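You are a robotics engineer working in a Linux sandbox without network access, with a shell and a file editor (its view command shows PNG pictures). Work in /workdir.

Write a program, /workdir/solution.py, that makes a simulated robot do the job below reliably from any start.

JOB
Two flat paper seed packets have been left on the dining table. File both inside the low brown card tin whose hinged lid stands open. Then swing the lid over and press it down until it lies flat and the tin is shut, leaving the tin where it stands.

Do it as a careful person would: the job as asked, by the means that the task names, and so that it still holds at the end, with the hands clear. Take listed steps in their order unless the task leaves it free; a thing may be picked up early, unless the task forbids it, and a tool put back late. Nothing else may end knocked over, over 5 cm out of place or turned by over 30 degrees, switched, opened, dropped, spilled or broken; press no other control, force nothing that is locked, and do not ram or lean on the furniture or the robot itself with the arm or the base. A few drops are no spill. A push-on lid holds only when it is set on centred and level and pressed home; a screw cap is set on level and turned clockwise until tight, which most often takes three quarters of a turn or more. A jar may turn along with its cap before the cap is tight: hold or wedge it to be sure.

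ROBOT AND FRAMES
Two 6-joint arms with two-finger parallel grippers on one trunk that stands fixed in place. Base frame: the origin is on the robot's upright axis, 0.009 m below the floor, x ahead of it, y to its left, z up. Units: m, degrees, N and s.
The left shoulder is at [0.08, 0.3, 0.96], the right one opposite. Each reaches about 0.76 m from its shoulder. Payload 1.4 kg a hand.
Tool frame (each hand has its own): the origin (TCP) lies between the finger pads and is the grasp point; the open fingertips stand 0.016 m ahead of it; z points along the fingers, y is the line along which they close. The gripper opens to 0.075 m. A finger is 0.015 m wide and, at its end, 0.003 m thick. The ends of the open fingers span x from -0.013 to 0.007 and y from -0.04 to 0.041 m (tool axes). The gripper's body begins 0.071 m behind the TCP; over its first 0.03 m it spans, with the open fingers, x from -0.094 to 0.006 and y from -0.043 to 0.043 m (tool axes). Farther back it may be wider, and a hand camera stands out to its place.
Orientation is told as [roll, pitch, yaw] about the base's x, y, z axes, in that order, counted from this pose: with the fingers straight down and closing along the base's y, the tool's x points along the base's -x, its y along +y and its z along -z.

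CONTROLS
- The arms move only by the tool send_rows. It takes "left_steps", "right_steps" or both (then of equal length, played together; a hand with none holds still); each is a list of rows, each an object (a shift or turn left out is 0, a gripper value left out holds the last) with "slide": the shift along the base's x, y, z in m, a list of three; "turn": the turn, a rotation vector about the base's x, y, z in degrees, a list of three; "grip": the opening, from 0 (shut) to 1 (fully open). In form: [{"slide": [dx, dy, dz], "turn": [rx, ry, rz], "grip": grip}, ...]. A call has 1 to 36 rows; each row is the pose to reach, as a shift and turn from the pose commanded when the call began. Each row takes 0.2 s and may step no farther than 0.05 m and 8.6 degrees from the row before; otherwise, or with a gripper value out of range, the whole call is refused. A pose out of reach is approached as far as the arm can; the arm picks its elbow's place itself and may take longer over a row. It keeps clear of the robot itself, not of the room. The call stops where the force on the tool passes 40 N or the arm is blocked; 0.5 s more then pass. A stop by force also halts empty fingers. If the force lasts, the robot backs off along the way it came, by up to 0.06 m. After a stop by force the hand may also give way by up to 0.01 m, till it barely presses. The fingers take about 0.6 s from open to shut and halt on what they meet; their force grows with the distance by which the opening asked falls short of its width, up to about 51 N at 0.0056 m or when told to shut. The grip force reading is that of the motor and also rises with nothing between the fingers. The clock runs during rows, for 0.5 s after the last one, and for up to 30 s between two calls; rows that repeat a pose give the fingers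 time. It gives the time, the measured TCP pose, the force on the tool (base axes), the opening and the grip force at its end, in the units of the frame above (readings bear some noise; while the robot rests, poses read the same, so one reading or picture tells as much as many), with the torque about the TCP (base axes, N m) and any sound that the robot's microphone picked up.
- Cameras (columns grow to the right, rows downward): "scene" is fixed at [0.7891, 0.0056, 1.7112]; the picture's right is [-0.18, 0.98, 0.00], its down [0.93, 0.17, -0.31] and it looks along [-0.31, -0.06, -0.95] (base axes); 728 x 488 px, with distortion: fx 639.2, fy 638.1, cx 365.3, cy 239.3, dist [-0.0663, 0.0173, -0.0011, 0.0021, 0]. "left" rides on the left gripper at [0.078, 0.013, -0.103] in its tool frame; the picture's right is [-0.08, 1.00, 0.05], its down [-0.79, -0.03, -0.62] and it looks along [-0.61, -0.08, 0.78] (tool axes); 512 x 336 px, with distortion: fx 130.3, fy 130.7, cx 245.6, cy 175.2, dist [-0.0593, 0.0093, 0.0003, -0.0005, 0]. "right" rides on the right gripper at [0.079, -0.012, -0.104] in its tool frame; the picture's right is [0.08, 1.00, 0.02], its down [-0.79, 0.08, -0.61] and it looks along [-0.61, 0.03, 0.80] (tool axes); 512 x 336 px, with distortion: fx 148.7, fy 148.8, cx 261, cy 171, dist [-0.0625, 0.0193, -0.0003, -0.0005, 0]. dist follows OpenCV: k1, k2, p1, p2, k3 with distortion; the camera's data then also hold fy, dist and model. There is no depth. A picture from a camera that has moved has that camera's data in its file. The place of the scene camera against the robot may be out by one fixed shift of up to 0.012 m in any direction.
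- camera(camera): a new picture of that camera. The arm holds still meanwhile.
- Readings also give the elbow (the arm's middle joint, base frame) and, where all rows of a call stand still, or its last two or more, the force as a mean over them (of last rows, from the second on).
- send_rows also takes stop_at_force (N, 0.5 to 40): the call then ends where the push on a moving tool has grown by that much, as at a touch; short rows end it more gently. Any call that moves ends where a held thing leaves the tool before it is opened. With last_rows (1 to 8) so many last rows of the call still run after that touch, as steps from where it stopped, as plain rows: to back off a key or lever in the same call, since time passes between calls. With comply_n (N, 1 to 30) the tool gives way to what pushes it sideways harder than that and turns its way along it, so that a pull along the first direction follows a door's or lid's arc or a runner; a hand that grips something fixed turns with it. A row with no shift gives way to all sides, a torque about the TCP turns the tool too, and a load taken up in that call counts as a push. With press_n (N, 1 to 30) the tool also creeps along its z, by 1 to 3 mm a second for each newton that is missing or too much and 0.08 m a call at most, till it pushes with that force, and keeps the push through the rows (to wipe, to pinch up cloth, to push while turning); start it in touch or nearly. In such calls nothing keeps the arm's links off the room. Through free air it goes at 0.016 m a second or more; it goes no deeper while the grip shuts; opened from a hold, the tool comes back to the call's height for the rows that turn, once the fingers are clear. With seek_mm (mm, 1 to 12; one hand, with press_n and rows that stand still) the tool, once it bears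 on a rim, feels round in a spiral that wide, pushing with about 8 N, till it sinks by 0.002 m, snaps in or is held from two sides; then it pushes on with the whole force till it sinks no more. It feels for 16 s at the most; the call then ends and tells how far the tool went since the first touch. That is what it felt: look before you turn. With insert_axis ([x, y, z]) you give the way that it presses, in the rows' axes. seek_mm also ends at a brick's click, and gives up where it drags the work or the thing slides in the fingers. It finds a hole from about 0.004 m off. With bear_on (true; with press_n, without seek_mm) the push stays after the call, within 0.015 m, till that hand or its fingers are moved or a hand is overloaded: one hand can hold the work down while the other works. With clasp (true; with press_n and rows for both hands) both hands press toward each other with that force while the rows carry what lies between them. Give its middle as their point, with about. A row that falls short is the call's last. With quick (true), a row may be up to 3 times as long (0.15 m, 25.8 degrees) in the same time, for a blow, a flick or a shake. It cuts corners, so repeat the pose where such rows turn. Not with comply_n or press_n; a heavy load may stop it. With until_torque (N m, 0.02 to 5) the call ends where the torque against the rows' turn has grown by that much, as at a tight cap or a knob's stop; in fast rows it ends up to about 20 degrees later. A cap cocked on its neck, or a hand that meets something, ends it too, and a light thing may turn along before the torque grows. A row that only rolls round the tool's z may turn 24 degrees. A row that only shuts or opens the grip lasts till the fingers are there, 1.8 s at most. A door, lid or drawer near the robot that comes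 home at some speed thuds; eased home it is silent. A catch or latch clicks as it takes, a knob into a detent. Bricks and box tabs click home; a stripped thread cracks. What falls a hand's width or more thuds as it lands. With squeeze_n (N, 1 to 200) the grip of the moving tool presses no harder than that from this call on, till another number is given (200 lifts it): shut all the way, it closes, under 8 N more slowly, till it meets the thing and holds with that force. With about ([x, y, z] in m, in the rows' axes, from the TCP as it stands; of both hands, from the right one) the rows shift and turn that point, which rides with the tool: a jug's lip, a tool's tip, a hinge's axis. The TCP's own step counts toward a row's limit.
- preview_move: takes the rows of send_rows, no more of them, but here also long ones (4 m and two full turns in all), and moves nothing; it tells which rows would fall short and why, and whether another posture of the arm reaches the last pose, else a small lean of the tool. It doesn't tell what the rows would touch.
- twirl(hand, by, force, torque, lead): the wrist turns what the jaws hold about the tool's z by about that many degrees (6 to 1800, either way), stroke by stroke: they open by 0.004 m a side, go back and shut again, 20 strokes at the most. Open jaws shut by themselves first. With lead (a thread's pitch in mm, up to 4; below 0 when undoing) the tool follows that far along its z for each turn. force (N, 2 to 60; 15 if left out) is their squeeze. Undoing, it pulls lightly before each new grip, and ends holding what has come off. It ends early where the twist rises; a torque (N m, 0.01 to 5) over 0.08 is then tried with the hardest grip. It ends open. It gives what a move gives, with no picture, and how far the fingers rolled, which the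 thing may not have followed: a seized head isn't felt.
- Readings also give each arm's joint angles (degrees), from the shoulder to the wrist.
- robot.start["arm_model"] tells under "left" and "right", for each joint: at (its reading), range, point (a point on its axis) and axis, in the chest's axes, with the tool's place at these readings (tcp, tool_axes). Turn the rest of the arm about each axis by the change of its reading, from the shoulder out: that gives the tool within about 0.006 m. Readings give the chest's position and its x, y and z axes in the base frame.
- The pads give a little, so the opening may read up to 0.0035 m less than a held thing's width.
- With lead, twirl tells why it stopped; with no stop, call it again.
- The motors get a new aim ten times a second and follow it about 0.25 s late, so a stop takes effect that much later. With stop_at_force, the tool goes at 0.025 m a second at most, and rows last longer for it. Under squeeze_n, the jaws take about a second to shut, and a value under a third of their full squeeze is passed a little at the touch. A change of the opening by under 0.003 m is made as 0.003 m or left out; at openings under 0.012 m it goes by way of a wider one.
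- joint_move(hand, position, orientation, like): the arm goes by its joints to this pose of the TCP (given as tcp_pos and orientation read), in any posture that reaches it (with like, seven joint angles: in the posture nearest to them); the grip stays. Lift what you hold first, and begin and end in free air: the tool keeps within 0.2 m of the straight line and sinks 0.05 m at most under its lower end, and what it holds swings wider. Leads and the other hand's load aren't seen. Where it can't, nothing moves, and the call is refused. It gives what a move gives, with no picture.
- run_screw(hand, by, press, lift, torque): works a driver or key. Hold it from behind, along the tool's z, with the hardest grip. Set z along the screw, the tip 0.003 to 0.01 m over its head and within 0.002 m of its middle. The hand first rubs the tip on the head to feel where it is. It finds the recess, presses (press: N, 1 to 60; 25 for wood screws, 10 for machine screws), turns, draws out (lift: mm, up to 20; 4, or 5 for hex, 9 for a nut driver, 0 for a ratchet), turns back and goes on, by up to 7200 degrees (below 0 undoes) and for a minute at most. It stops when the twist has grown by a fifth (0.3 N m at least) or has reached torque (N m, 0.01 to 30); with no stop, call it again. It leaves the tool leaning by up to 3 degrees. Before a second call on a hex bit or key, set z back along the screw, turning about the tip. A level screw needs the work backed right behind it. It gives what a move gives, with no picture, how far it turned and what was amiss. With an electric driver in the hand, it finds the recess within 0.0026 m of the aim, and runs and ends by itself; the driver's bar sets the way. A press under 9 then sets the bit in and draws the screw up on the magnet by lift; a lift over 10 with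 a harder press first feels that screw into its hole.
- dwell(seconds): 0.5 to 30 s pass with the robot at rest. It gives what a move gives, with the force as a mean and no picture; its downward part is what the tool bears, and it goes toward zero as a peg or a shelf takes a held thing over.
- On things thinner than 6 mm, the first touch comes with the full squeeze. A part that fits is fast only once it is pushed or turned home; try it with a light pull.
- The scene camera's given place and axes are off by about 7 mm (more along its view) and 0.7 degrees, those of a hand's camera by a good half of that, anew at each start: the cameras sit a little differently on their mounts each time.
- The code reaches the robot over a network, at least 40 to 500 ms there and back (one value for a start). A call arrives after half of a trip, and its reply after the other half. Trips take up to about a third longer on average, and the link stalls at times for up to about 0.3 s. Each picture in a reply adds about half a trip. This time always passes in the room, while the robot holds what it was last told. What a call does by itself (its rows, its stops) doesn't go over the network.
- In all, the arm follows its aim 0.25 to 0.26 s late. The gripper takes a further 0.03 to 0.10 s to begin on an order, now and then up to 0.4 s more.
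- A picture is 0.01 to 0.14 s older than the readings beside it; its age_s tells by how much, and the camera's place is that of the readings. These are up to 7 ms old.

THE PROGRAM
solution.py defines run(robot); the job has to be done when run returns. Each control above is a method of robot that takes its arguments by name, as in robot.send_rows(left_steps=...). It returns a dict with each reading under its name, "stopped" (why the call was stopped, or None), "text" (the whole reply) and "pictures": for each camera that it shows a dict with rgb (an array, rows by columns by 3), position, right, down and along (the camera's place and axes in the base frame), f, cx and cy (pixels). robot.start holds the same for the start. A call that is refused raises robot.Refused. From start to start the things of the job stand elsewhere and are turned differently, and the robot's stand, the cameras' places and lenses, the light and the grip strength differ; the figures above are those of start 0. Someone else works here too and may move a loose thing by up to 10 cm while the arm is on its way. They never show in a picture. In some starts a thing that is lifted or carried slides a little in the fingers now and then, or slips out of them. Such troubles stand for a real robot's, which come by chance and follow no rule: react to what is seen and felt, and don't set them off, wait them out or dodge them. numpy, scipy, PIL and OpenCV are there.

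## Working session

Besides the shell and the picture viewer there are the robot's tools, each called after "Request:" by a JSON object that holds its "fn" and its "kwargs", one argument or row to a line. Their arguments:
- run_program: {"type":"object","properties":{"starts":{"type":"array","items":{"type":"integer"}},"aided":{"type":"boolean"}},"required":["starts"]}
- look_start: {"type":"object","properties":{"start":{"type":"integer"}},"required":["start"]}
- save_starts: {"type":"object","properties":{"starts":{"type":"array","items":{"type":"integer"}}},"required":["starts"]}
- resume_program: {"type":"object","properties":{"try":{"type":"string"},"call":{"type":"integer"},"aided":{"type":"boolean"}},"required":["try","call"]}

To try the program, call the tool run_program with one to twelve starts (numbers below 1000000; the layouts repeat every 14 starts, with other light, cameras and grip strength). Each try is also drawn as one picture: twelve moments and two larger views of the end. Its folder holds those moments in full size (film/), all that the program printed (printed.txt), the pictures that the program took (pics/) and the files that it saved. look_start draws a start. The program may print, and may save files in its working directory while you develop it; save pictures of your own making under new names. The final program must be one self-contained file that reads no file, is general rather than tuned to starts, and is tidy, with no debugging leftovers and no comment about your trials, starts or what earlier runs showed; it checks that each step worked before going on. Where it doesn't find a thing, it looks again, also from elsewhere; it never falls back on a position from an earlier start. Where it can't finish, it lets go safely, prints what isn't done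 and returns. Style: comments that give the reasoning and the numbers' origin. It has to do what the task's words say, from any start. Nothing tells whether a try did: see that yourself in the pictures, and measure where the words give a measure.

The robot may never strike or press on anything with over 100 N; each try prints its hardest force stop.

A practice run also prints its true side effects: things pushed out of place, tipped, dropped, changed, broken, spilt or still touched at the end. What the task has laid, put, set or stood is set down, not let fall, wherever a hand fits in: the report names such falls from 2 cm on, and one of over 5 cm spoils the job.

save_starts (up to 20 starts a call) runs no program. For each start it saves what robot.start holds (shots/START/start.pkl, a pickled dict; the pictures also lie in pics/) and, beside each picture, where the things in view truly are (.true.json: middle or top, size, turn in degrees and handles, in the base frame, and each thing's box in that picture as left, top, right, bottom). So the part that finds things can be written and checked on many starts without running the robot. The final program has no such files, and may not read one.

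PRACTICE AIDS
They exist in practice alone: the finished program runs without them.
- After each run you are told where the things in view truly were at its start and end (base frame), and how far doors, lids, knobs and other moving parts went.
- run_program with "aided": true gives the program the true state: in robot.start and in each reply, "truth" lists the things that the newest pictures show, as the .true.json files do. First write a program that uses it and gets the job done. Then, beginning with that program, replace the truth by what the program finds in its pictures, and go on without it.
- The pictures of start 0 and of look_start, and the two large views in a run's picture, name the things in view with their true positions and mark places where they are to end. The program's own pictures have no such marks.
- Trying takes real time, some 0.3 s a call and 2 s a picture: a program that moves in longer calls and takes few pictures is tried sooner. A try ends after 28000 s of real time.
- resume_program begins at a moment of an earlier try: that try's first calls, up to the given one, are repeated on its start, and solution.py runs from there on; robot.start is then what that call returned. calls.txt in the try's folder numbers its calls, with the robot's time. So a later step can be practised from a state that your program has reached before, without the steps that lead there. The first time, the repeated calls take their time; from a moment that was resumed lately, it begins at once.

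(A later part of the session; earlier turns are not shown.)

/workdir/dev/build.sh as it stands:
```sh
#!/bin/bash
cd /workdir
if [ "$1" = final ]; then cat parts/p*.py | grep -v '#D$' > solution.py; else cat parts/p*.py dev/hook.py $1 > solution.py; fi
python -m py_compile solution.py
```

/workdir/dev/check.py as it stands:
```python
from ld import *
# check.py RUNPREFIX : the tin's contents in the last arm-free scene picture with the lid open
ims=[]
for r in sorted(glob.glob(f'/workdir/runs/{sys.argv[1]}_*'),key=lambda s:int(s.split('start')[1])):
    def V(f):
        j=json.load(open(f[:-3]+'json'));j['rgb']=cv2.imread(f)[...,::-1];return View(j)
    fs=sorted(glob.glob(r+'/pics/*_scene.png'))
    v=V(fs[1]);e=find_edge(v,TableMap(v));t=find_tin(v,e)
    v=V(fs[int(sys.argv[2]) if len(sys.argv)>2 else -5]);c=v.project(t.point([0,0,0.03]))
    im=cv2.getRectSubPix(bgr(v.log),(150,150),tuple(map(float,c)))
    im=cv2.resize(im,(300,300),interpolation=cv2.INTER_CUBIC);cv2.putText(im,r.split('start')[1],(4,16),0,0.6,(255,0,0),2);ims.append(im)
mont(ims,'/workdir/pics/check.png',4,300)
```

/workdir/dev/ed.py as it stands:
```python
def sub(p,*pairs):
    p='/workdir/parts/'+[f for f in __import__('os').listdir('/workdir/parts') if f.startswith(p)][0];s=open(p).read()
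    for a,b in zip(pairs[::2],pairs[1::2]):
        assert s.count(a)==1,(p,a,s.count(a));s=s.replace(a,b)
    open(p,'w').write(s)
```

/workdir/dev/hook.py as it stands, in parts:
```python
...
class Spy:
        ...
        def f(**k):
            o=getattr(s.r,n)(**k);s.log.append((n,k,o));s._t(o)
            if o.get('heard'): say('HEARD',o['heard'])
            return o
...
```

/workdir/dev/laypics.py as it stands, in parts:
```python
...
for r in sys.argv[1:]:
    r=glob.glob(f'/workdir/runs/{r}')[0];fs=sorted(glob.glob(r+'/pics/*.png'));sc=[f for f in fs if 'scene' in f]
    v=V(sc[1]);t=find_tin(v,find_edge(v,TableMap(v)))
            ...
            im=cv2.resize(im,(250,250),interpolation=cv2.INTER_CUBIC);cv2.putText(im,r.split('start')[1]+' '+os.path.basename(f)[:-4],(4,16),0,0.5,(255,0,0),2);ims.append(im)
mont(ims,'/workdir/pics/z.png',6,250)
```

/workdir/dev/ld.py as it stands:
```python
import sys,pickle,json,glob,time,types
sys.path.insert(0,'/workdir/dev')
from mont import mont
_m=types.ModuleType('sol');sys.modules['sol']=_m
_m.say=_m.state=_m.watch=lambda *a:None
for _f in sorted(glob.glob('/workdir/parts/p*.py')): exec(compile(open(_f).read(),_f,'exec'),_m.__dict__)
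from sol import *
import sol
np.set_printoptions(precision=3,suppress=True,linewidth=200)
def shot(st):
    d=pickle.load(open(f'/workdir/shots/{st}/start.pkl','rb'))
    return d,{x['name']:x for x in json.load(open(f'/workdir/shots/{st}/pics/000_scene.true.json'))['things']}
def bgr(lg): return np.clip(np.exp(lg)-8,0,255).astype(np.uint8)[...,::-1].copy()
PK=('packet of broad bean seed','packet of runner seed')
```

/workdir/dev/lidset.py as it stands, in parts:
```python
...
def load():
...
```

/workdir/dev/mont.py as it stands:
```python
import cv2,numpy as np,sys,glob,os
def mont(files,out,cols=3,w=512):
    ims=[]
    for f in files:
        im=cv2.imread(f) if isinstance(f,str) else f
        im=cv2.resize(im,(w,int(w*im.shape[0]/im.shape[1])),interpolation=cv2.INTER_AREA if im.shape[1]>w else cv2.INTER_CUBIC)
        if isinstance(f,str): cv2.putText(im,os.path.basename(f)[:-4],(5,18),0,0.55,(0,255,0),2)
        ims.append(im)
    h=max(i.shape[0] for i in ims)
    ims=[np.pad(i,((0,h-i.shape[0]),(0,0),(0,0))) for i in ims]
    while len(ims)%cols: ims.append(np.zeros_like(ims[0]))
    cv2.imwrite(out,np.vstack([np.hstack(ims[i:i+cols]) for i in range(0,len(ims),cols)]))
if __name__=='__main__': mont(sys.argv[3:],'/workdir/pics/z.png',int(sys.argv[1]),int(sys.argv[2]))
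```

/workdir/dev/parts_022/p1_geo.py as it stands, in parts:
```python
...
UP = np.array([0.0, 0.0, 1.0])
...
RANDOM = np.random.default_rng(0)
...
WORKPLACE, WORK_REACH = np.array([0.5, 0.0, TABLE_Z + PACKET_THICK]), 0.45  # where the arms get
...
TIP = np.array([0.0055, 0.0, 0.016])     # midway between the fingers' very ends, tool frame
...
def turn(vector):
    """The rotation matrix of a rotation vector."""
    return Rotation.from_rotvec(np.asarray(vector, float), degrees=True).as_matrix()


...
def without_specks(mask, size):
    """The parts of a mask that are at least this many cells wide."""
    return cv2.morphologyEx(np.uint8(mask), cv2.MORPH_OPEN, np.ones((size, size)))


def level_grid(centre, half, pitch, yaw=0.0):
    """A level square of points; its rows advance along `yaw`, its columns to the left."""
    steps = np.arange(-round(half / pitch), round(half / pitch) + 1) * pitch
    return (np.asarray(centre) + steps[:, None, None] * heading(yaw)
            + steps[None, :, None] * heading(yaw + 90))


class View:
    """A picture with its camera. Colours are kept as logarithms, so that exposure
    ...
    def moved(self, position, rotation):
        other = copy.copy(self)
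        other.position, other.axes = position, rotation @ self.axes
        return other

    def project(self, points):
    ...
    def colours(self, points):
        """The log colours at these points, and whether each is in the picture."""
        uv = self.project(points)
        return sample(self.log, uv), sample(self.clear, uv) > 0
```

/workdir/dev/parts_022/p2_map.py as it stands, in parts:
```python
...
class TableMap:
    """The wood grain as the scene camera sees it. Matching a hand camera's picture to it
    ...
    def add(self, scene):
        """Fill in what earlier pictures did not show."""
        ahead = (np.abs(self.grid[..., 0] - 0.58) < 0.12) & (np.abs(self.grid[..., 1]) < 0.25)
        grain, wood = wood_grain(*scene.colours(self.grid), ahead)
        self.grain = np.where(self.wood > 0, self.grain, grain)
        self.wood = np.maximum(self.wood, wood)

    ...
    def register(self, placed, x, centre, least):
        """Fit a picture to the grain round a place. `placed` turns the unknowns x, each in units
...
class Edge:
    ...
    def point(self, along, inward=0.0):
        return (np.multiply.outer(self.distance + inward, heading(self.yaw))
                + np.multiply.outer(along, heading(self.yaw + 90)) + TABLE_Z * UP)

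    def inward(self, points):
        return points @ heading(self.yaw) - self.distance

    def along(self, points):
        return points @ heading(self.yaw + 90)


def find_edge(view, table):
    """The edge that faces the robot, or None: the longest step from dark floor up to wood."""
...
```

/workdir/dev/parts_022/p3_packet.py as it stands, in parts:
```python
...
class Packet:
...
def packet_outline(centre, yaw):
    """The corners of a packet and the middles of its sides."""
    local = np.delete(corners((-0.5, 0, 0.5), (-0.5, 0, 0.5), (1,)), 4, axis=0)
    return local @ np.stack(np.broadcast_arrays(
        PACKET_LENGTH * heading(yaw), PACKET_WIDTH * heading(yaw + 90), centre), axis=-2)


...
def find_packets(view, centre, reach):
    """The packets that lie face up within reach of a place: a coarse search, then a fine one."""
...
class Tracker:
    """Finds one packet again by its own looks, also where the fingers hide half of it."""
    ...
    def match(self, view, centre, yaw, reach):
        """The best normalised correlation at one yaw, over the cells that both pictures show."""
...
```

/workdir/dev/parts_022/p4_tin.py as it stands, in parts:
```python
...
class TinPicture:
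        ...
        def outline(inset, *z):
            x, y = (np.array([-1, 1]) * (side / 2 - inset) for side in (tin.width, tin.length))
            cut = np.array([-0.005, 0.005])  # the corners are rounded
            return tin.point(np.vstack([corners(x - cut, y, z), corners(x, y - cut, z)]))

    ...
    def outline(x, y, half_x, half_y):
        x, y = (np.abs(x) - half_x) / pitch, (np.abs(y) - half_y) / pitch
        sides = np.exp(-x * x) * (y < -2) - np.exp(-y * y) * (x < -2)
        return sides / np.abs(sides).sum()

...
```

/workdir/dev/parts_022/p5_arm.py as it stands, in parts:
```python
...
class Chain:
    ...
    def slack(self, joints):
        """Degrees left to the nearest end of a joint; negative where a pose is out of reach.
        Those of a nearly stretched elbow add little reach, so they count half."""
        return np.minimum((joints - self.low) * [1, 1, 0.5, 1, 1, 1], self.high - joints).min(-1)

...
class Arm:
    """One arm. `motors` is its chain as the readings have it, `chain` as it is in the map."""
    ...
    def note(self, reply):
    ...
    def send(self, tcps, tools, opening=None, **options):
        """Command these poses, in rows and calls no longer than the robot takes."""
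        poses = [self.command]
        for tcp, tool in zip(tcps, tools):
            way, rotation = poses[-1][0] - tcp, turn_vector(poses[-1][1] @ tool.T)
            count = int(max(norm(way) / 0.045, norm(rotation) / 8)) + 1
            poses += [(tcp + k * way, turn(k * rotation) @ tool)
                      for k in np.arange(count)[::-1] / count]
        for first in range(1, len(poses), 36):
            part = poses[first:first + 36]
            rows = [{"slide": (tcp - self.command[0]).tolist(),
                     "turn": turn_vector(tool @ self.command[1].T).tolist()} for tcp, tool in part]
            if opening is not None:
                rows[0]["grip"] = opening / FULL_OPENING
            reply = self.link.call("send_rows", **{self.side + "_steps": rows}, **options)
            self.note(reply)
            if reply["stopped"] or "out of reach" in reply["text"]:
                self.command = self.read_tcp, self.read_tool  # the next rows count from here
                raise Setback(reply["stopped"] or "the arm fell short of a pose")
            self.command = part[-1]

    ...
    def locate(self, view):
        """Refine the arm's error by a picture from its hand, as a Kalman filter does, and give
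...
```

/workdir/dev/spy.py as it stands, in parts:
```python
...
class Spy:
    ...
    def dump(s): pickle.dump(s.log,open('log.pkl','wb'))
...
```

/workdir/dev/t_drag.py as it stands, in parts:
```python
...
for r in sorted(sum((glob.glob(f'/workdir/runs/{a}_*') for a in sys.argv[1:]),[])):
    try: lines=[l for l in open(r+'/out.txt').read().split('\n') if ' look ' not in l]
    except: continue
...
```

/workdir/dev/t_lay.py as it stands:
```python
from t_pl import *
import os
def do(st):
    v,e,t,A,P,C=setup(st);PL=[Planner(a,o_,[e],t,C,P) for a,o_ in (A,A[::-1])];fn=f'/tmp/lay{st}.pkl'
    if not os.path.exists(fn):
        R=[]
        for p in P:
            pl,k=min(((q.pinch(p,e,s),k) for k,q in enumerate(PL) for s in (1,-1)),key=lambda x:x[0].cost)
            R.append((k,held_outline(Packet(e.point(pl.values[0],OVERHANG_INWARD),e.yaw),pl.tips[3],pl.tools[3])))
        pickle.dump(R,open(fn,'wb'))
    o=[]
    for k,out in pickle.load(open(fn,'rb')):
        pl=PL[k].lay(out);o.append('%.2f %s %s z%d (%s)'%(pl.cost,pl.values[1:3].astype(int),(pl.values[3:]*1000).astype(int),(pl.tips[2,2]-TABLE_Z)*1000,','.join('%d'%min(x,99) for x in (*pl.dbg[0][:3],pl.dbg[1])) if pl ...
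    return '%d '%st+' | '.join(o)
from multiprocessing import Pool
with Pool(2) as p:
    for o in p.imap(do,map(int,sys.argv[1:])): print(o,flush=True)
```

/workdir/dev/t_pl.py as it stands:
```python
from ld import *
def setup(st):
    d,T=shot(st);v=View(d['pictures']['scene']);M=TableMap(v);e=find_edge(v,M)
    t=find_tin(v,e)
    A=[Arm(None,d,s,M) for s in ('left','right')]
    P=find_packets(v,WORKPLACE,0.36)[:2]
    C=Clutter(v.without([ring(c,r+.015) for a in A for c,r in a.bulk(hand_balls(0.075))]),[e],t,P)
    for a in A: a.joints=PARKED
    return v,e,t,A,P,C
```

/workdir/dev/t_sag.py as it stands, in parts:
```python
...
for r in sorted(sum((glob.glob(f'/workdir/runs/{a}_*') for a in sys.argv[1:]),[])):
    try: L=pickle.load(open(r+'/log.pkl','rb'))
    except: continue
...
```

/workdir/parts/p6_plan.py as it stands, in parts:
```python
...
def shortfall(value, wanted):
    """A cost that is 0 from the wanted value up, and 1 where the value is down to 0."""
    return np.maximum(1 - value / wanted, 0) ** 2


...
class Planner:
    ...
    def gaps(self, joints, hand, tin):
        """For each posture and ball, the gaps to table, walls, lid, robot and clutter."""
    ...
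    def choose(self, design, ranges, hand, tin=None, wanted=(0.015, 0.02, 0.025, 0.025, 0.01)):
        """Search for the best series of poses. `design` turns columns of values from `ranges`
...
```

```bash
cd /workdir/dev && python - <<'E'
from ed import sub
sub('p6','''                # The clutter's height is only a guess, so it alone bars nothing.
                costs[slack >= 3] += (np.minimum(shortfall(gaps, wanted), [5, 5, 5, 5, 1]).sum(1)
''','''                # The clutter's height is only a guess, so it alone bars nothing. The light tin
                # is easily pushed, so the last millimetres from it weigh more.
                costs[slack >= 3] += (np.minimum(shortfall(gaps, wanted), [5, 5, 5, 5, 1]).sum(1)
                                      + 4 * shortfall(gaps[:, 1:3].min(axis=1).clip(0), 0.014)
''',
'''        drooping = (outline - TIP) * [np.sign(outline[:, 0].mean()), 0, 1]
''','''        # At a spin of 0 the tool's x is the lowest way square to the fingers.
        drooping = (outline - TIP) * [np.sign(outline[:, 0].mean()), 0, 1]
''',
'''            entering = near + 0.75 * hanging + 0.25 * points
            tips = np.hstack([near + (tin.height + 0.02) * UP, near, down, back, back + 0.06 * UP])
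''','''            tips = np.hstack([near + (tin.height + 0.02) * UP, near, down, back, back + 0.06 * UP])
            # Paper keeps a little stiffness, and on its way in it may brush a wall.
            entering = near + 0.75 * hanging + 0.25 * points
''',
'''        return self.choose(design, [(-180, 180), (35, 90), (-180, 180), (-0.02, 0.02),
''','''        # A draw of 0.07 m, a little over the packet's free length, leaves it no slack.
        return self.choose(design, [(-180, 180), (35, 90), (-180, 180), (-0.02, 0.02),
''')
E
rm -f /tmp/lay*.pkl; timeout 570 python t_lay.py 84 85 86 87 88 89 90 91 92 93 94 95 96 97 0 1 9 13
```

```text
84 1.86 [ 35 -46] [-3 35 46] z48 (40,14,14,9) | 1.81 [ 35 -46] [-3 35 50] z47 (39,13,13,7)
85 1.21 [35 56] [  0 -14  63] z41 (32,13,20,10) | 1.17 [35 58] [  0 -10  61] z42 (33,13,21,9)
86 1.28 [35 40] [  0 -14  64] z49 (42,22,22,11) | 1.22 [ 35 -45] [ 0 17 67] z47 (39,24,18,28)
87 1.21 [35 53] [  0 -15  67] z41 (32,14,24,34) | 1.89 [ 35 -16] [ 0 13 57] z59 (41,19,28,10)
88 1.29 [ 35 -31] [ 0 11 63] z55 (44,21,25,10) | 2.10 [35 39] [-19  20  43] z51 (45,20,16,8)
89 1.74 [35 51] [ 0 34 43] z43 (34,13,13,22) | 0.94 [ 38 -56] [ 0 12 68] z40 (31,14,19,30)
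90 1.95 [35 51] [ 0 34 41] z44 (36,13,13,31) | 1.24 [ 35 -52] [ 0 17 68] z43 (34,15,25,25)
91 0.98 [ 35 -51] [ 0 11 68] z42 (33,15,18,35) | 0.93 [ 35 -52] [ 0  6 68] z45 (36,19,19,34)
92 1.02 [38 56] [  0 -14  66] z38 (30,13,20,11) | 1.76 [ 35 -51] [  0 -33  44] z43 (34,13,13,32)
93 1.07 [ 35 -54] [ 0 13 66] z45 (36,17,18,11) | 1.07 [ 35 -52] [ 0 19 68] z42 (33,14,18,11)
94 1.51 [35 31] [  0 -19  65] z53 (42,21,24,11) | 1.38 [ 35 -45] [ 0 16 63] z46 (39,23,18,12)
95 1.32 [35 42] [  0 -12  63] z49 (42,23,27,12) | 1.29 [ 35 -41] [ 0 17 67] z50 (43,23,28,11)
96 1.22 [ 35 -53] [ 0 16 68] z42 (34,14,26,27) | 1.88 [35 50] [ 0 34 42] z44 (35,13,13,21)
97 1.63 [35 51] [ 0 35 45] z44 (36,13,13,30) | 0.97 [ 35 -55] [ 0  9 68] z42 (33,14,26,17)
0 1.76 [ 35 -47] [-1 32 50] z47 (39,14,13,7) | 1.75 [ 35 -46] [-2 34 50] z47 (40,14,13,8)
1 1.15 [35 55] [  0 -15  64] z41 (32,13,23,10) | 2.11 [ 35 -48] [ -3 -39  41] z46 (38,15,13,7)
9 1.15 [ 35 -52] [ 0 19 65] z42 (33,14,18,11) | 1.14 [ 35 -52] [ 0 19 67] z42 (33,14,18,11)
13 1.63 [35 52] [ 0 36 44] z44 (36,13,13,29) | 0.94 [ 35 -55] [ 0  7 68] z42 (33,14,26,15)
```

```bash
cd /workdir && dev/build.sh final && awk 'length>100' solution.py; grep -n "say(\|dbg\|state(\|watch(\|#D\|pickle" solution.py; wc -l solution.py; md5sum solution.py; cp -r parts dev/parts_024
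```

```text
1787 solution.py
ec1cece147eb6df7a683fb797895581e  solution.py
```

Request:
{"fn": "run_program", "kwargs": {
  "starts": [134,135,136,137,138,139,140,141,142,143,144,145],
  "aided": false
}}

```text
start 134: the program ran to its end; ended at 309 s after 106 calls; force stops 0; side effects: none; picture: runs/024_start134/film.png
truly, at the start (base frame, m): packet of broad bean seed middle [0.518, 0.097, 0.754], turned 89.0 degrees; recipes tin middle [0.529, -0.109, 0.777], turned 163.0 degrees; packet of runner seed middle [0.338, -0.247, 0.754], turned 11.0 degrees; recipes tin lid middle [0.506, -0.181, 0.866], turned to 103.1 degrees (shut 0.0, open 105.0); toast rack middle [0.762, -0.358, 0.783], turned -34.0 degrees; sugar lump middle [0.736, -0.14, 0.771], turned -43.0 degrees; tea plate middle [0.748, 0.161, 0.766], turned -177.0 degrees; place mat middle [0.748, 0.161, 0.754], turned -177.0 degrees; sugar lump middle [0.749, -0.153, 0.771], turned -43.0 degrees; sugar bowl middle [0.75, -0.139, 0.783], turned -43.0 degrees; sugar lump middle [0.751, -0.125, 0.771], turned -43.0 degrees; sugar lump middle [0.765, -0.138, 0.771], turned -43.0 degrees
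truly, at the end (base frame, m): packet of broad bean seed middle [0.504, -0.109, 0.759]; recipes tin middle [0.529, -0.109, 0.777], turned 163.0 degrees; recipes tin lid middle [0.53, -0.106, 0.807], turned to -0.0 degrees (shut 0.0, open 105.0)
truly, parts that move: recipes tin lid turns from 0 (shut) to 105 (open) degrees: 103.1 at the start, -0 to 103.2 on the way, -0 at the end
Both packets are filed and the lid has clicked shut.

start 135: the program ran to its end; ended at 318 s after 108 calls; force stops 0; side effects: none; picture: runs/024_start135/film.png
truly, at the start (base frame, m): packet of broad bean seed middle [0.519, 0.262, 0.745], turned -152.0 degrees; recipes tin middle [0.556, -0.102, 0.768], turned 25.0 degrees; packet of runner seed middle [0.383, -0.174, 0.745], turned -55.0 degrees; recipes tin lid middle [0.526, -0.039, 0.858], turned to 97.1 degrees (shut 0.0, open 105.0)
truly, at the end (base frame, m): recipes tin middle [0.556, -0.102, 0.768], turned 25.0 degrees; recipes tin lid middle [0.557, -0.106, 0.798], turned to -0.0 degrees (shut 0.0, open 105.0)
truly, parts that move: recipes tin lid turns from 0 (shut) to 105 (open) degrees: 97.1 at the start, -0 to 97.2 on the way, -0 at the end
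Both packets are filed and the lid has clicked shut.

start 136: the program ran to its end; ended at 322 s after 105 calls; force stops 0; side effects: none; picture: runs/024_start136/film.png
truly, at the start (base frame, m): packet of broad bean seed middle [0.483, 0.1, 0.76], turned 116.0 degrees; recipes tin middle [0.52, -0.089, 0.782], turned -101.0 degrees; packet of runner seed middle [0.489, -0.327, 0.76], turned -11.0 degrees; recipes tin lid middle [0.575, -0.099, 0.866], turned to 89.1 degrees (shut 0.0, open 105.0)
truly, at the end (base frame, m): recipes tin middle [0.52, -0.089, 0.782], turned -101.0 degrees; packet of runner seed middle [0.53, -0.082, 0.766]; recipes tin lid middle [0.516, -0.088, 0.809], turned to -0.0 degrees (shut 0.0, open 105.0)
truly, parts that move: recipes tin lid turns from 0 (shut) to 105 (open) degrees: 89.1 at the start, -0 to 89.1 on the way, -0 at the end
Both packets are filed and the lid has clicked shut.

start 137: the program ran to its end; ended at 530 s after 178 calls; force stops 0; side effects: none; picture: runs/024_start137/film.png
truly, at the start (base frame, m): packet of broad bean seed middle [0.601, 0.221, 0.749], turned -112.0 degrees; recipes tin middle [0.513, 0.071, 0.771], turned -77.0 degrees; packet of runner seed middle [0.564, -0.083, 0.749], turned 56.0 degrees; recipes tin lid middle [0.582, 0.087, 0.855], turned to 102.9 degrees (shut 0.0, open 105.0)
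truly, at the end (base frame, m): packet of broad bean seed middle [0.52, 0.07, 0.759]; recipes tin middle [0.513, 0.071, 0.771], turned -77.0 degrees; recipes tin lid middle [0.509, 0.07, 0.799], turned to -0.0 degrees (shut 0.0, open 105.0)
truly, parts that move: recipes tin lid turns from 0 (shut) to 105 (open) degrees: 102.9 at the start, -0 to 103 on the way, -0 at the end; kitchen light switch turns from -10 (shut) to 10 (open) degrees: 10 at the start, 10 to 10 on the way, 10 at the end; dining light switch turns from -10 (shut) to 10 (open) degrees: 10 at the start, 10 to 10 on the way, 10 at the end
Trying again: the packet is no longer where it was.
Trying again: the packet is no longer where it was.
Trying again: the packet is no longer where it was.
Trying again: the packet is no longer where it was.
Both packets are filed and the lid has clicked shut.

start 138: the program ran to its end; ended at 280 s after 106 calls; force stops 0; side effects: none; picture: runs/024_start138/film.png
truly, at the start (base frame, m): packet of broad bean seed middle [0.455, 0.085, 0.756], turned -98.0 degrees; recipes tin middle [0.588, -0.063, 0.778], turned -18.0 degrees; packet of runner seed middle [0.529, -0.254, 0.756], turned 140.0 degrees; recipes tin lid middle [0.611, 0.006, 0.862], turned to 103.9 degrees (shut 0.0, open 105.0)
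truly, at the end (base frame, m): packet of broad bean seed middle [0.591, -0.065, 0.76]; recipes tin middle [0.588, -0.063, 0.778], turned -18.0 degrees; packet of runner seed middle [0.589, -0.055, 0.761]; recipes tin lid middle [0.587, -0.066, 0.806], turned to -0.0 degrees (shut 0.0, open 105.0)
truly, parts that move: recipes tin lid turns from 0 (shut) to 105 (open) degrees: 103.9 at the start, -0 to 104.1 on the way, -0 at the end
Both packets are filed and the lid has clicked shut.

start 139: the program ran to its end; ended at 280 s after 104 calls; force stops 0; side effects: none; picture: runs/024_start139/film.png
truly, at the start (base frame, m): packet of broad bean seed middle [0.403, 0.154, 0.762], turned -130.0 degrees; recipes tin middle [0.579, 0.02, 0.786], turned -14.0 degrees; packet of runner seed middle [0.476, -0.234, 0.762], turned -46.0 degrees; recipes tin lid middle [0.598, 0.096, 0.878], turned to 103.6 degrees (shut 0.0, open 105.0); tea plate middle [0.807, 0.214, 0.775], turned 171.0 degrees; place mat middle [0.807, 0.214, 0.762], turned 171.0 degrees
truly, at the end (base frame, m): packet of broad bean seed middle [0.571, 0.023, 0.766]; recipes tin middle [0.579, 0.02, 0.786], turned -14.0 degrees; packet of runner seed middle [0.549, 0.03, 0.768]; recipes tin lid middle [0.578, 0.016, 0.817], turned to -0.0 degrees (shut 0.0, open 105.0)
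truly, parts that move: recipes tin lid turns from 0 (shut) to 105 (open) degrees: 103.6 at the start, -0 to 103.7 on the way, -0 at the end
Both packets are filed and the lid has clicked shut.

start 140: the program ran to its end; ended at 336 s after 106 calls; force stops 0; side effects: none; picture: runs/024_start140/film.png
truly, at the start (base frame, m): packet of broad bean seed middle [0.575, 0.177, 0.761], turned 174.0 degrees; recipes tin middle [0.646, -0.005, 0.786], turned 15.0 degrees; packet of runner seed middle [0.593, -0.255, 0.761], turned -101.0 degrees; recipes tin lid middle [0.628, 0.064, 0.879], turned to 97.4 degrees (shut 0.0, open 105.0); tea plate middle [0.81, 0.232, 0.774], turned -175.0 degrees; place mat middle [0.81, 0.232, 0.761], turned -175.0 degrees; sugar lump middle [0.797, -0.15, 0.779], turned -42.0 degrees
truly, at the end (base frame, m): recipes tin middle [0.646, -0.005, 0.786], turned 15.0 degrees; packet of runner seed middle [0.624, -0.012, 0.767]; recipes tin lid middle [0.648, -0.009, 0.816], turned to -0.0 degrees (shut 0.0, open 105.0)
truly, parts that move: recipes tin lid turns from 0 (shut) to 105 (open) degrees: 97.4 at the start, -0 to 97.5 on the way, -0 at the end
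Both packets are filed and the lid has clicked shut.

start 141: the program ran to its end; ended at 298 s after 105 calls; force stops 0; side effects: none; picture: runs/024_start141/film.png
truly, at the start (base frame, m): packet of broad bean seed middle [0.504, 0.211, 0.745], turned -112.0 degrees; recipes tin middle [0.65, 0.044, 0.769], turned -180.0 degrees; packet of runner seed middle [0.478, -0.091, 0.745], turned 11.0 degrees; recipes tin lid middle [0.65, -0.027, 0.858], turned to 100.0 degrees (shut 0.0, open 105.0)
truly, at the end (base frame, m): packet of broad bean seed middle [0.643, 0.05, 0.752]; recipes tin middle [0.65, 0.044, 0.769], turned -180.0 degrees; packet of runner seed middle [0.636, 0.043, 0.75]; recipes tin lid middle [0.65, 0.048, 0.798], turned to -0.0 degrees (shut 0.0, open 105.0)
truly, parts that move: recipes tin lid turns from 0 (shut) to 105 (open) degrees: 100 at the start, -0 to 100.1 on the way, -0 at the end; dining light switch turns from -10 (shut) to 10 (open) degrees: 10 at the start, 10 to 10 on the way, 10 at the end; kitchen light switch turns from -10 (shut) to 10 (open) degrees: 10 at the start, 10 to 10 on the way, 10 at the end
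Both packets are filed and the lid has clicked shut.

start 142: the program ran to its end; ended at 338 s after 113 calls; force stops 0; side effects: none; picture: runs/024_start142/film.png
truly, at the start (base frame, m): packet of broad bean seed middle [0.403, 0.231, 0.757], turned 83.0 degrees; recipes tin middle [0.539, -0.009, 0.78], turned -95.0 degrees; packet of runner seed middle [0.414, -0.127, 0.757], turned -62.0 degrees; recipes tin lid middle [0.596, -0.014, 0.868], turned to 88.5 degrees (shut 0.0, open 105.0); sugar lump middle [0.729, -0.053, 0.775], turned 41.0 degrees; sugar lump middle [0.743, -0.069, 0.775], turned 41.0 degrees; sugar bowl middle [0.743, -0.055, 0.787], turned 41.0 degrees; toast rack middle [0.827, -0.278, 0.786], turned 5.0 degrees; sugar lump middle [0.744, -0.04, 0.775], turned 41.0 degrees; sugar lump middle [0.757, -0.057, 0.775], turned 41.0 degrees
truly, at the end (base frame, m): packet of broad bean seed middle [0.541, -0.011, 0.761]; recipes tin middle [0.539, -0.009, 0.78], turned -95.0 degrees; packet of runner seed middle [0.542, -0.016, 0.762]; recipes tin lid middle [0.535, -0.009, 0.808], turned to -0.0 degrees (shut 0.0, open 105.0)
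truly, parts that move: recipes tin lid turns from 0 (shut) to 105 (open) degrees: 88.5 at the start, -0 to 88.5 on the way, -0 at the end
Trying again: the packet is no longer where it was.
Both packets are filed and the lid has clicked shut.

start 143: the program ran to its end; ended at 316 s after 118 calls; force stops 0; side effects: none; picture: runs/024_start143/film.png
truly, at the start (base frame, m): packet of broad bean seed middle [0.59, 0.146, 0.76], turned 79.0 degrees; recipes tin middle [0.557, -0.162, 0.782], turned -145.0 degrees; packet of runner seed middle [0.381, -0.157, 0.76], turned 153.0 degrees; recipes tin lid middle [0.598, -0.221, 0.865], turned to 103.9 degrees (shut 0.0, open 105.0)
truly, at the end (base frame, m): packet of broad bean seed middle [0.555, -0.168, 0.766]; recipes tin middle [0.557, -0.162, 0.782], turned -145.0 degrees; recipes tin lid middle [0.555, -0.159, 0.81], turned to -0.0 degrees (shut 0.0, open 105.0)
truly, parts that move: recipes tin lid turns from 0 (shut) to 105 (open) degrees: 103.9 at the start, -0 to 104 on the way, -0 at the end
Both packets are filed and the lid has clicked shut.

start 144: the program ran to its end; ended at 292 s after 108 calls; force stops 0; side effects: none; picture: runs/024_start144/film.png
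truly, at the start (base frame, m): packet of broad bean seed middle [0.481, 0.156, 0.76], turned -105.0 degrees; recipes tin middle [0.624, -0.059, 0.783], turned -91.0 degrees; packet of runner seed middle [0.641, -0.273, 0.76], turned 86.0 degrees; recipes tin lid middle [0.685, -0.06, 0.87], turned to 92.5 degrees (shut 0.0, open 105.0); sugar lump middle [0.81, -0.187, 0.778], turned 19.0 degrees; sugar lump middle [0.817, -0.207, 0.778], turned 19.0 degrees; sugar bowl middle [0.822, -0.194, 0.79], turned 19.0 degrees
truly, at the end (base frame, m): packet of broad bean seed middle [0.625, -0.063, 0.764]; recipes tin middle [0.624, -0.058, 0.783], turned -91.0 degrees; packet of runner seed middle [0.63, -0.05, 0.766]; recipes tin lid middle [0.62, -0.058, 0.811], turned to -0.0 degrees (shut 0.0, open 105.0)
truly, parts that move: recipes tin lid turns from 0 (shut) to 105 (open) degrees: 92.5 at the start, -0 to 92.6 on the way, -0 at the end
Both packets are filed and the lid has clicked shut.

start 145: the program ran to its end; ended at 424 s after 170 calls; force stops 0; side effects: none; picture: runs/024_start145/film.png
truly, at the start (base frame, m): packet of broad bean seed middle [0.595, 0.11, 0.749], turned -30.0 degrees; recipes tin middle [0.547, -0.054, 0.773], turned -11.0 degrees; packet of runner seed middle [0.462, -0.256, 0.749], turned 136.0 degrees; recipes tin lid middle [0.56, 0.019, 0.865], turned to 100.0 degrees (shut 0.0, open 105.0); toast rack middle [0.744, -0.394, 0.778], turned -44.0 degrees; sugar lump middle [0.782, -0.207, 0.766], turned -9.0 degrees; sugar lump middle [0.786, -0.186, 0.766], turned -9.0 degrees; sugar bowl middle [0.793, -0.199, 0.778], turned -9.0 degrees; sugar lump middle [0.801, -0.211, 0.766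], turned -9.0 degrees; sugar lump middle [0.805, -0.19, 0.766], turned -9.0 degrees
truly, at the end (base frame, m): recipes tin middle [0.547, -0.054, 0.773], turned -11.0 degrees; packet of runner seed middle [0.522, -0.044, 0.753]; recipes tin lid middle [0.546, -0.058, 0.803], turned to -0.0 degrees (shut 0.0, open 105.0)
truly, parts that move: recipes tin lid turns from 0 (shut) to 105 (open) degrees: 100 at the start, -0 to 100.1 on the way, -0 at the end
Trying again: the packet did not come to its place at the edge.
Trying again: the packet did not come to its place at the edge.
Both packets are filed and the lid has clicked shut.
```

```bash
cd /workdir/dev && python check.py 024; for s in 137 145; do ls ../runs/024_start$s/pics/*.png | xargs -n1 basename | sed 's/.png//; s/_scene/S/; s/_left/l/; s/_right/r/' | tr '\n' ' '; echo; done
```

```text
000l 000r 000S 004S 007r 009r 011r 016r 018r 025S 028r 030r 032r 037r 039r 042r 047r 053l 056l 058l 068l 069S 071l 082S 085l 087l 089l 094l 096l 098l 103l 108r 110r 115S 118l 120l 122l 125l 127l 130l 135S 137l 140l 142l 145S 147l 150l 152l 155l 157l 161l 166r 168r 175r 176S 178r 187S 190l 191S 197S 200l 201S 203l 210S 
000l 000r 000S 004S 007r 009r 011r 016r 018r 021r 023r 026r 028r 031r 036r 038S 041r 043r 045r 049r 051r 054r 056r 059r 061r 064r 069r 072S 075r 077r 079r 083r 085r 087r 089r 092r 094r 098r 104l 106l 114l 115S 117l 127S 130l 132l 134l 139l 141l 143l 147l 153r 156r 163r 164S 166r 175S 178l 179S 186S 189r 190S 192r 201S 
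```

View /workdir/pics/check.png

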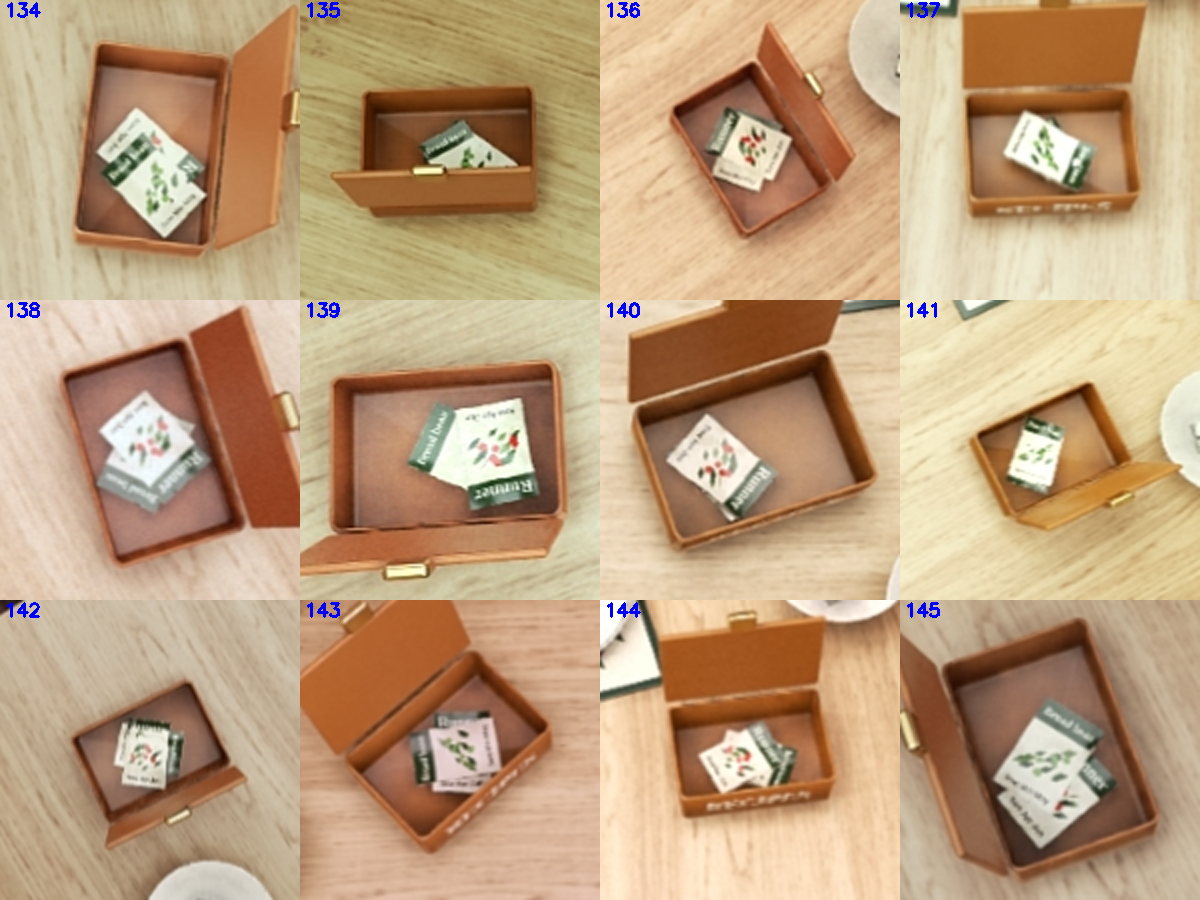

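```bash
cd /workdir/dev && python - <<'E'
from ld import *
import os
def V(f):
    j=json.load(open(f[:-3]+'json'));j['rgb']=cv2.imread(f)[...,::-1];return View(j)
ims=[]
num=lambda f:int(os.path.basename(f)[:3])
for s,c in ((135,[.556,-.102]),(137,[.513,.071]),(140,[.646,-.005]),(141,[.65,.044])):
    fs=sorted(glob.glob(f'/workdir/runs/024_start{s}/pics/*.png'))
    i=[i for i,f in enumerate(fs) if 'scene' in f and i>3 and num(f)-num(fs[i-1])==1][0]
    v=V(next(f for f in fs[i+1:] if 'scene' in f));im=cv2.getRectSubPix(bgr(v.log),(192,126),tuple(map(float,v.project(np.r_[c,0.78]))))
    im=cv2.resize(im,(384,252),interpolation=cv2.INTER_CUBIC);cv2.putText(im,f'{s} after first lay',(4,16),0,0.55,(255,0,0),2);ims.append(im)
ims+=[f'/workdir/runs/024_start137/pics/{n}.png' for n in '016_right 018_right 103_left 110_right 127_left 130_left 140_left 142_left'.split()]
ims+=[f'/workdir/runs/024_start145/pics/{n}.png' for n in '018_right 031_right 036_right 064_right'.split()]
mont(ims,'/workdir/pics/z.png',4,360)
E
```

```text
(no output)
```

View /workdir/pics/z.png

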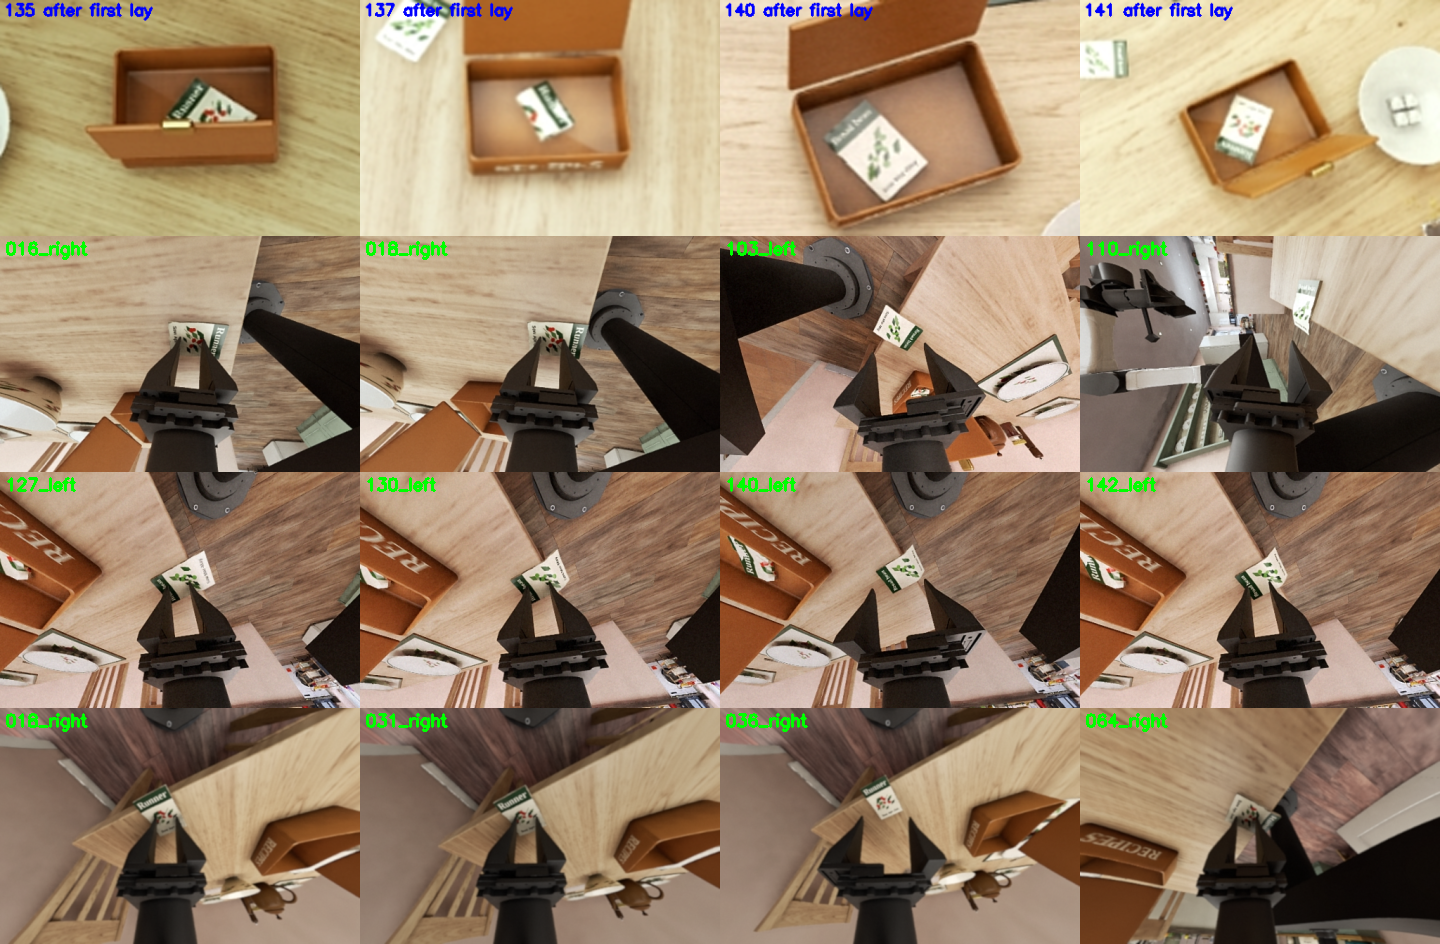

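```bash
cd /workdir/dev && cat > off.py <<'E'
from ld import *
import os
sol._J=types.SimpleNamespace(edge=None)
def V(f):
    j=json.load(open(f[:-3]+'json'));j['rgb']=cv2.imread(f)[...,::-1];return View(j)
class Run:
    def __init__(s,r):
        s.r=glob.glob(f'/workdir/runs/{r}')[0];s.fs={int(os.path.basename(f)[:3]):f for f in sorted(glob.glob(s.r+'/pics/*.png'))}
        s.M=TableMap(V(s.r+'/pics/000_scene.png'));v=V(s.fs[4]);s.M.add(v);s.e=sol._J.edge=find_edge(v,s.M);s.c={}
    def hand(s,i):
        fn=f'/tmp/reg_{os.path.basename(s.r)}_{i}.pkl';v=V(s.fs[i])
        dark=cv2.dilate(without_specks(np.exp(v.log).max(2)<75,3),np.ones((3,3)));lab=cv2.connectedComponents(dark)[1]
        m=(lab==lab[270,255]);m[:135]=0;m[:,:170]=0;m[:,345:]=0;v.clear[m]=0
        placed=lambda x:v.moved(v.position+0.015*x[:3],turn(3*x[3:]))
        if not os.path.exists(fn):
            for g in (np.zeros(6),*RANDOM.normal(size=(15,6))):
                if f:=s.M.register(placed,g,v.position+0.07*v.axes[:,2],15): break
            pickle.dump(f,open(fn,'wb'))
        f=pickle.load(open(fn,'rb'));return placed(f[0]) if f else None
    def draw(s,v,p,tag):
        c=s.e.point(s.e.along(p.centre),0.02)+0.004*UP;g=level_grid(c,0.07,0.0005,s.e.yaw);im=bgr(v.colours(g)[0])
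        px=lambda q:np.int32(np.stack([s.e.along(q)-s.e.along(c),s.e.inward(q)-0.02],-1)/0.0005+140)
        cv2.line(im,(0,100),(280,100),(255,0,0),1);cv2.polylines(im,[px(packet_outline(p.centre,p.yaw)[[0,2,7,5]])],True,(0,0,255),1)
        cv2.putText(im,tag+' in%.0f s%.2f'%(s.e.inward(p.centre)*1000,p.score),(4,272),0,0.5,(255,0,0),2);return im
def best(tr,v,guess,reach):
    b=guess
    for step,count in ((4,8),(1,3)): b=max((tr.match(v,guess.centre,b.yaw+k*step,reach) for k in range(-count,count+1)),key=lambda p:p.score)
    return b
E
python - <<'E'
from off import *
R=Run('024_start137');ims=[];print(R.e)
def sp(i):
    v=V(R.fs[i]);P=[p for p in find_packets(v,WORKPLACE,WORK_REACH) if p.centre[1]>0.12];print(i,P);return v,P
v,(p0,)=sp(82);t0=Tracker(v,p0)
v,(p1,)=sp(115);t1=Tracker(v,p1)
for i in (98,103,110):
    h=R.hand(i)
    if h: ims.append(R.draw(h,best(t0,h,p1,0.025),str(i)))
ims.append(R.draw(v,p1,'115S'))
for i in (118,125,127,130):
    h=R.hand(i)
    if h: ims.append(R.draw(h,best(t1,h,p1,0.025),str(i)))
for i in (135,145):
    v,P=sp(i);ims.append(R.draw(v,(P or [p1])[0],f'{i}S'))
mont(ims,'/workdir/pics/z.png',5,281)
E
```

```text
Edge(yaw=np.float64(4.939182690436692), distance=np.float64(0.3554768687635744), ends=(np.float64(-0.34399999999999964), np.float64(0.352000000000001)))
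82 [Packet(centre=array([0.605, 0.216, 0.755]), yaw=np.int64(158), score=0.7453582108020782, tracker=None)]
115 [Packet(centre=array([0.353, 0.188, 0.755]), yaw=np.int64(186), score=0.7105312228202819, tracker=None)]
135 []
145 []
```

View /workdir/pics/z.png

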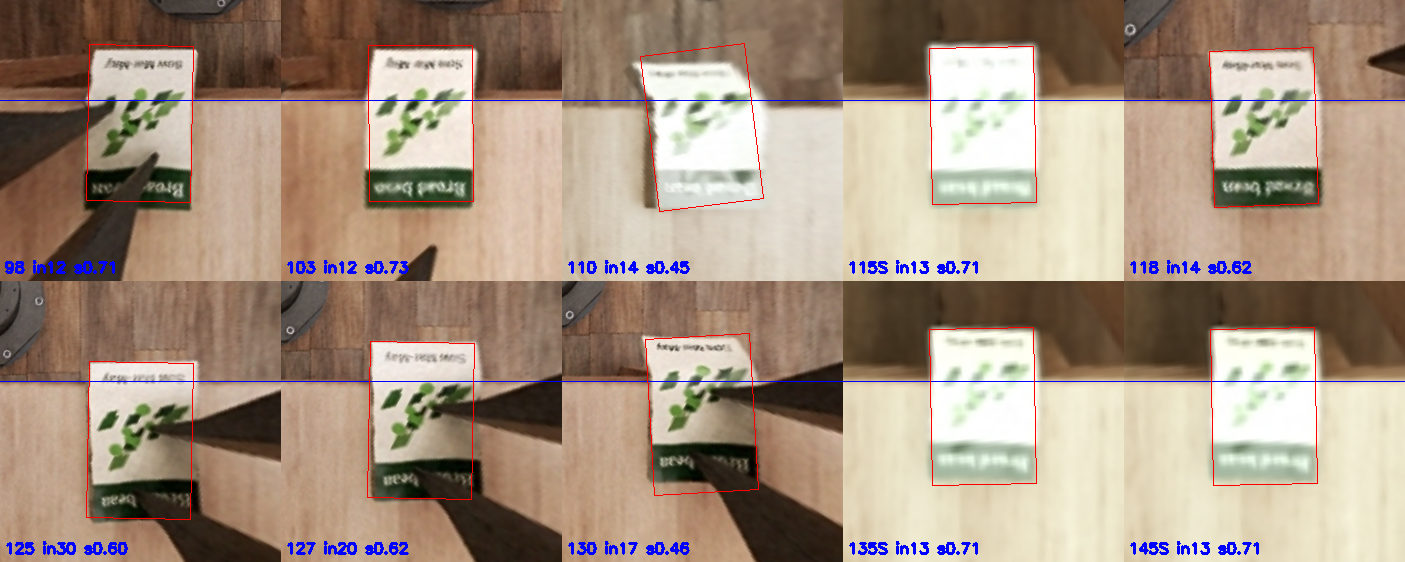

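```bash
cd /workdir/dev && cat > t_trk.py <<'E'
from off import *
import re
def do(r):
    L=pickle.load(open(r+'/log.pkl','rb'));d=L[0][2];M=TableMap(View(d['pictures']['scene']))
    A={s:Arm(None,d,s,M) for s in ('left','right')};lines=open(r+'/out.txt').read().split('\n')
    mk=lambda t:Packet(np.array([float(t[0]),float(t[1]),0.755]),float(t[2]),float(t[3]))
    tr={int(l.split()[0]):mk(re.search(r'P\[(.*?)\]',l).group(1).split()) for l in lines if ' track ' in l}
    sv={int(l.split()[0]):[mk(x.split()) for x in re.findall(r'P\[(.*?)\]',l)] for l in lines if ' survey ' in l}
    out=[];t0=t1=None
    for i,(n,k,o) in enumerate(L[:max(tr)+1]):
        if n=='send_rows':
            for s,a in A.items():
                if s+'_steps' in k: a.note(o)
        if n!='camera': continue
        s=k['camera'];v=View(o['pictures'][s])
        if s=='scene':
            if i in sv: M.add(v);scene,P=v,sv[i];t0=t1=None
            continue
        h=A[s].locate(v)
        if i not in tr: continue
        p=tr[i]
        if t0 is None:
            t0=Tracker(scene,min(P,key=lambda q:norm(q.centre-p.centre)));t1=Tracker(h,best(t0,h,p,0.004));continue
        a,b=best(t0,h,p,0.01),best(t1,h,p,0.01)
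        kind='pinch' if abs(A[s].opening-0.055)<0.005 else 'drag' if A[s].opening<0.04 else 'open'
        ch=[]
        if kind!='open':
            for dv in ([0.07,0.07,0],[0.07,-0.07,0]): ch.append([best(t,h,replace(p,centre=p.centre+dv),0.02).score for t in (t0,t1)])
        out.append((r.split('/')[-1],i,kind,a.score,b.score,norm(a.centre-b.centre)*1000,ch))
    return out
from multiprocessing import Pool
with Pool(2) as p: R=sum(p.map(do,sorted(glob.glob('/workdir/runs/021_*')+glob.glob('/workdir/runs/023_*')),1),[])
pickle.dump(R,open('/tmp/trk.pkl','wb'))
for kind in ('open','drag','pinch'):
    X=np.array([x[3:6] for x in R if x[2]==kind and max(x[3:5])>0.42]);print(kind,len(X),*np.percentile(X,[0,5,50,100],axis=0).T)
print('chance',*np.percentile(sum((x[6] for x in R),[]),[50,95,99,100],axis=0).T)
print([(x[:3],round(x[3],2),round(x[4],2)) for x in R if min(x[3:5])<0.52])
E
time timeout 570 python t_trk.py; python - <<'E'
from off import *
R=Run('024_start137')
def sp(i):
    v=V(R.fs[i]);return v,[p for p in find_packets(v,WORKPLACE,WORK_REACH) if p.centre[1]>0.12][0]
v1,p1=sp(115)
for si,hi,idx in ((82,85,(98,103,110)),(115,118,(125,127,130))):
    v,p=sp(si);t0=Tracker(v,p);h=R.hand(hi);t1=Tracker(h,best(t0,h,p,0.02))
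    print([(i,*[round(best(t,R.hand(i),p1,0.025).score,2) for t in (t0,t1)]) for i in idx])
E
```

```text
open 96 [0.614 0.67  0.853 0.966] [0.699 0.743 0.905 0.975] [0.    0.    0.    1.427]
drag 198 [0.544 0.621 0.783 0.954] [0.583 0.665 0.825 0.972] [0.    0.    0.    1.414]
pinch 44 [0.497 0.557 0.717 0.864] [0.528 0.569 0.726 0.904] [0.    0.    0.    1.017]
chance [0.234 0.368 0.47  0.541] [0.224 0.364 0.437 0.517]
[(('021_start118', 46, 'pinch'), 0.41, 0.39), (('021_start120', 47, 'open'), 0.19, 0.17), (('021_start121', 7, 'open'), 0.23, 0.22), (('023_start125', 7, 'open'), 0.34, 0.3), (('023_start125', 51, 'pinch'), 0.5, 0.53), (('023_start129', 8, 'open'), 0.11, 0.1), (('023_start131', 52, 'open'), 0.3, 0.27)]
[(98, 0.71, 0.77), (103, 0.73, 0.83), (110, 0.45, 0.41)]
[(125, 0.6, 0.58), (127, 0.62, 0.59), (130, 0.46, 0.63)]
real	3m50.945s
user	6m58.134s
sys	0m8.678s
```

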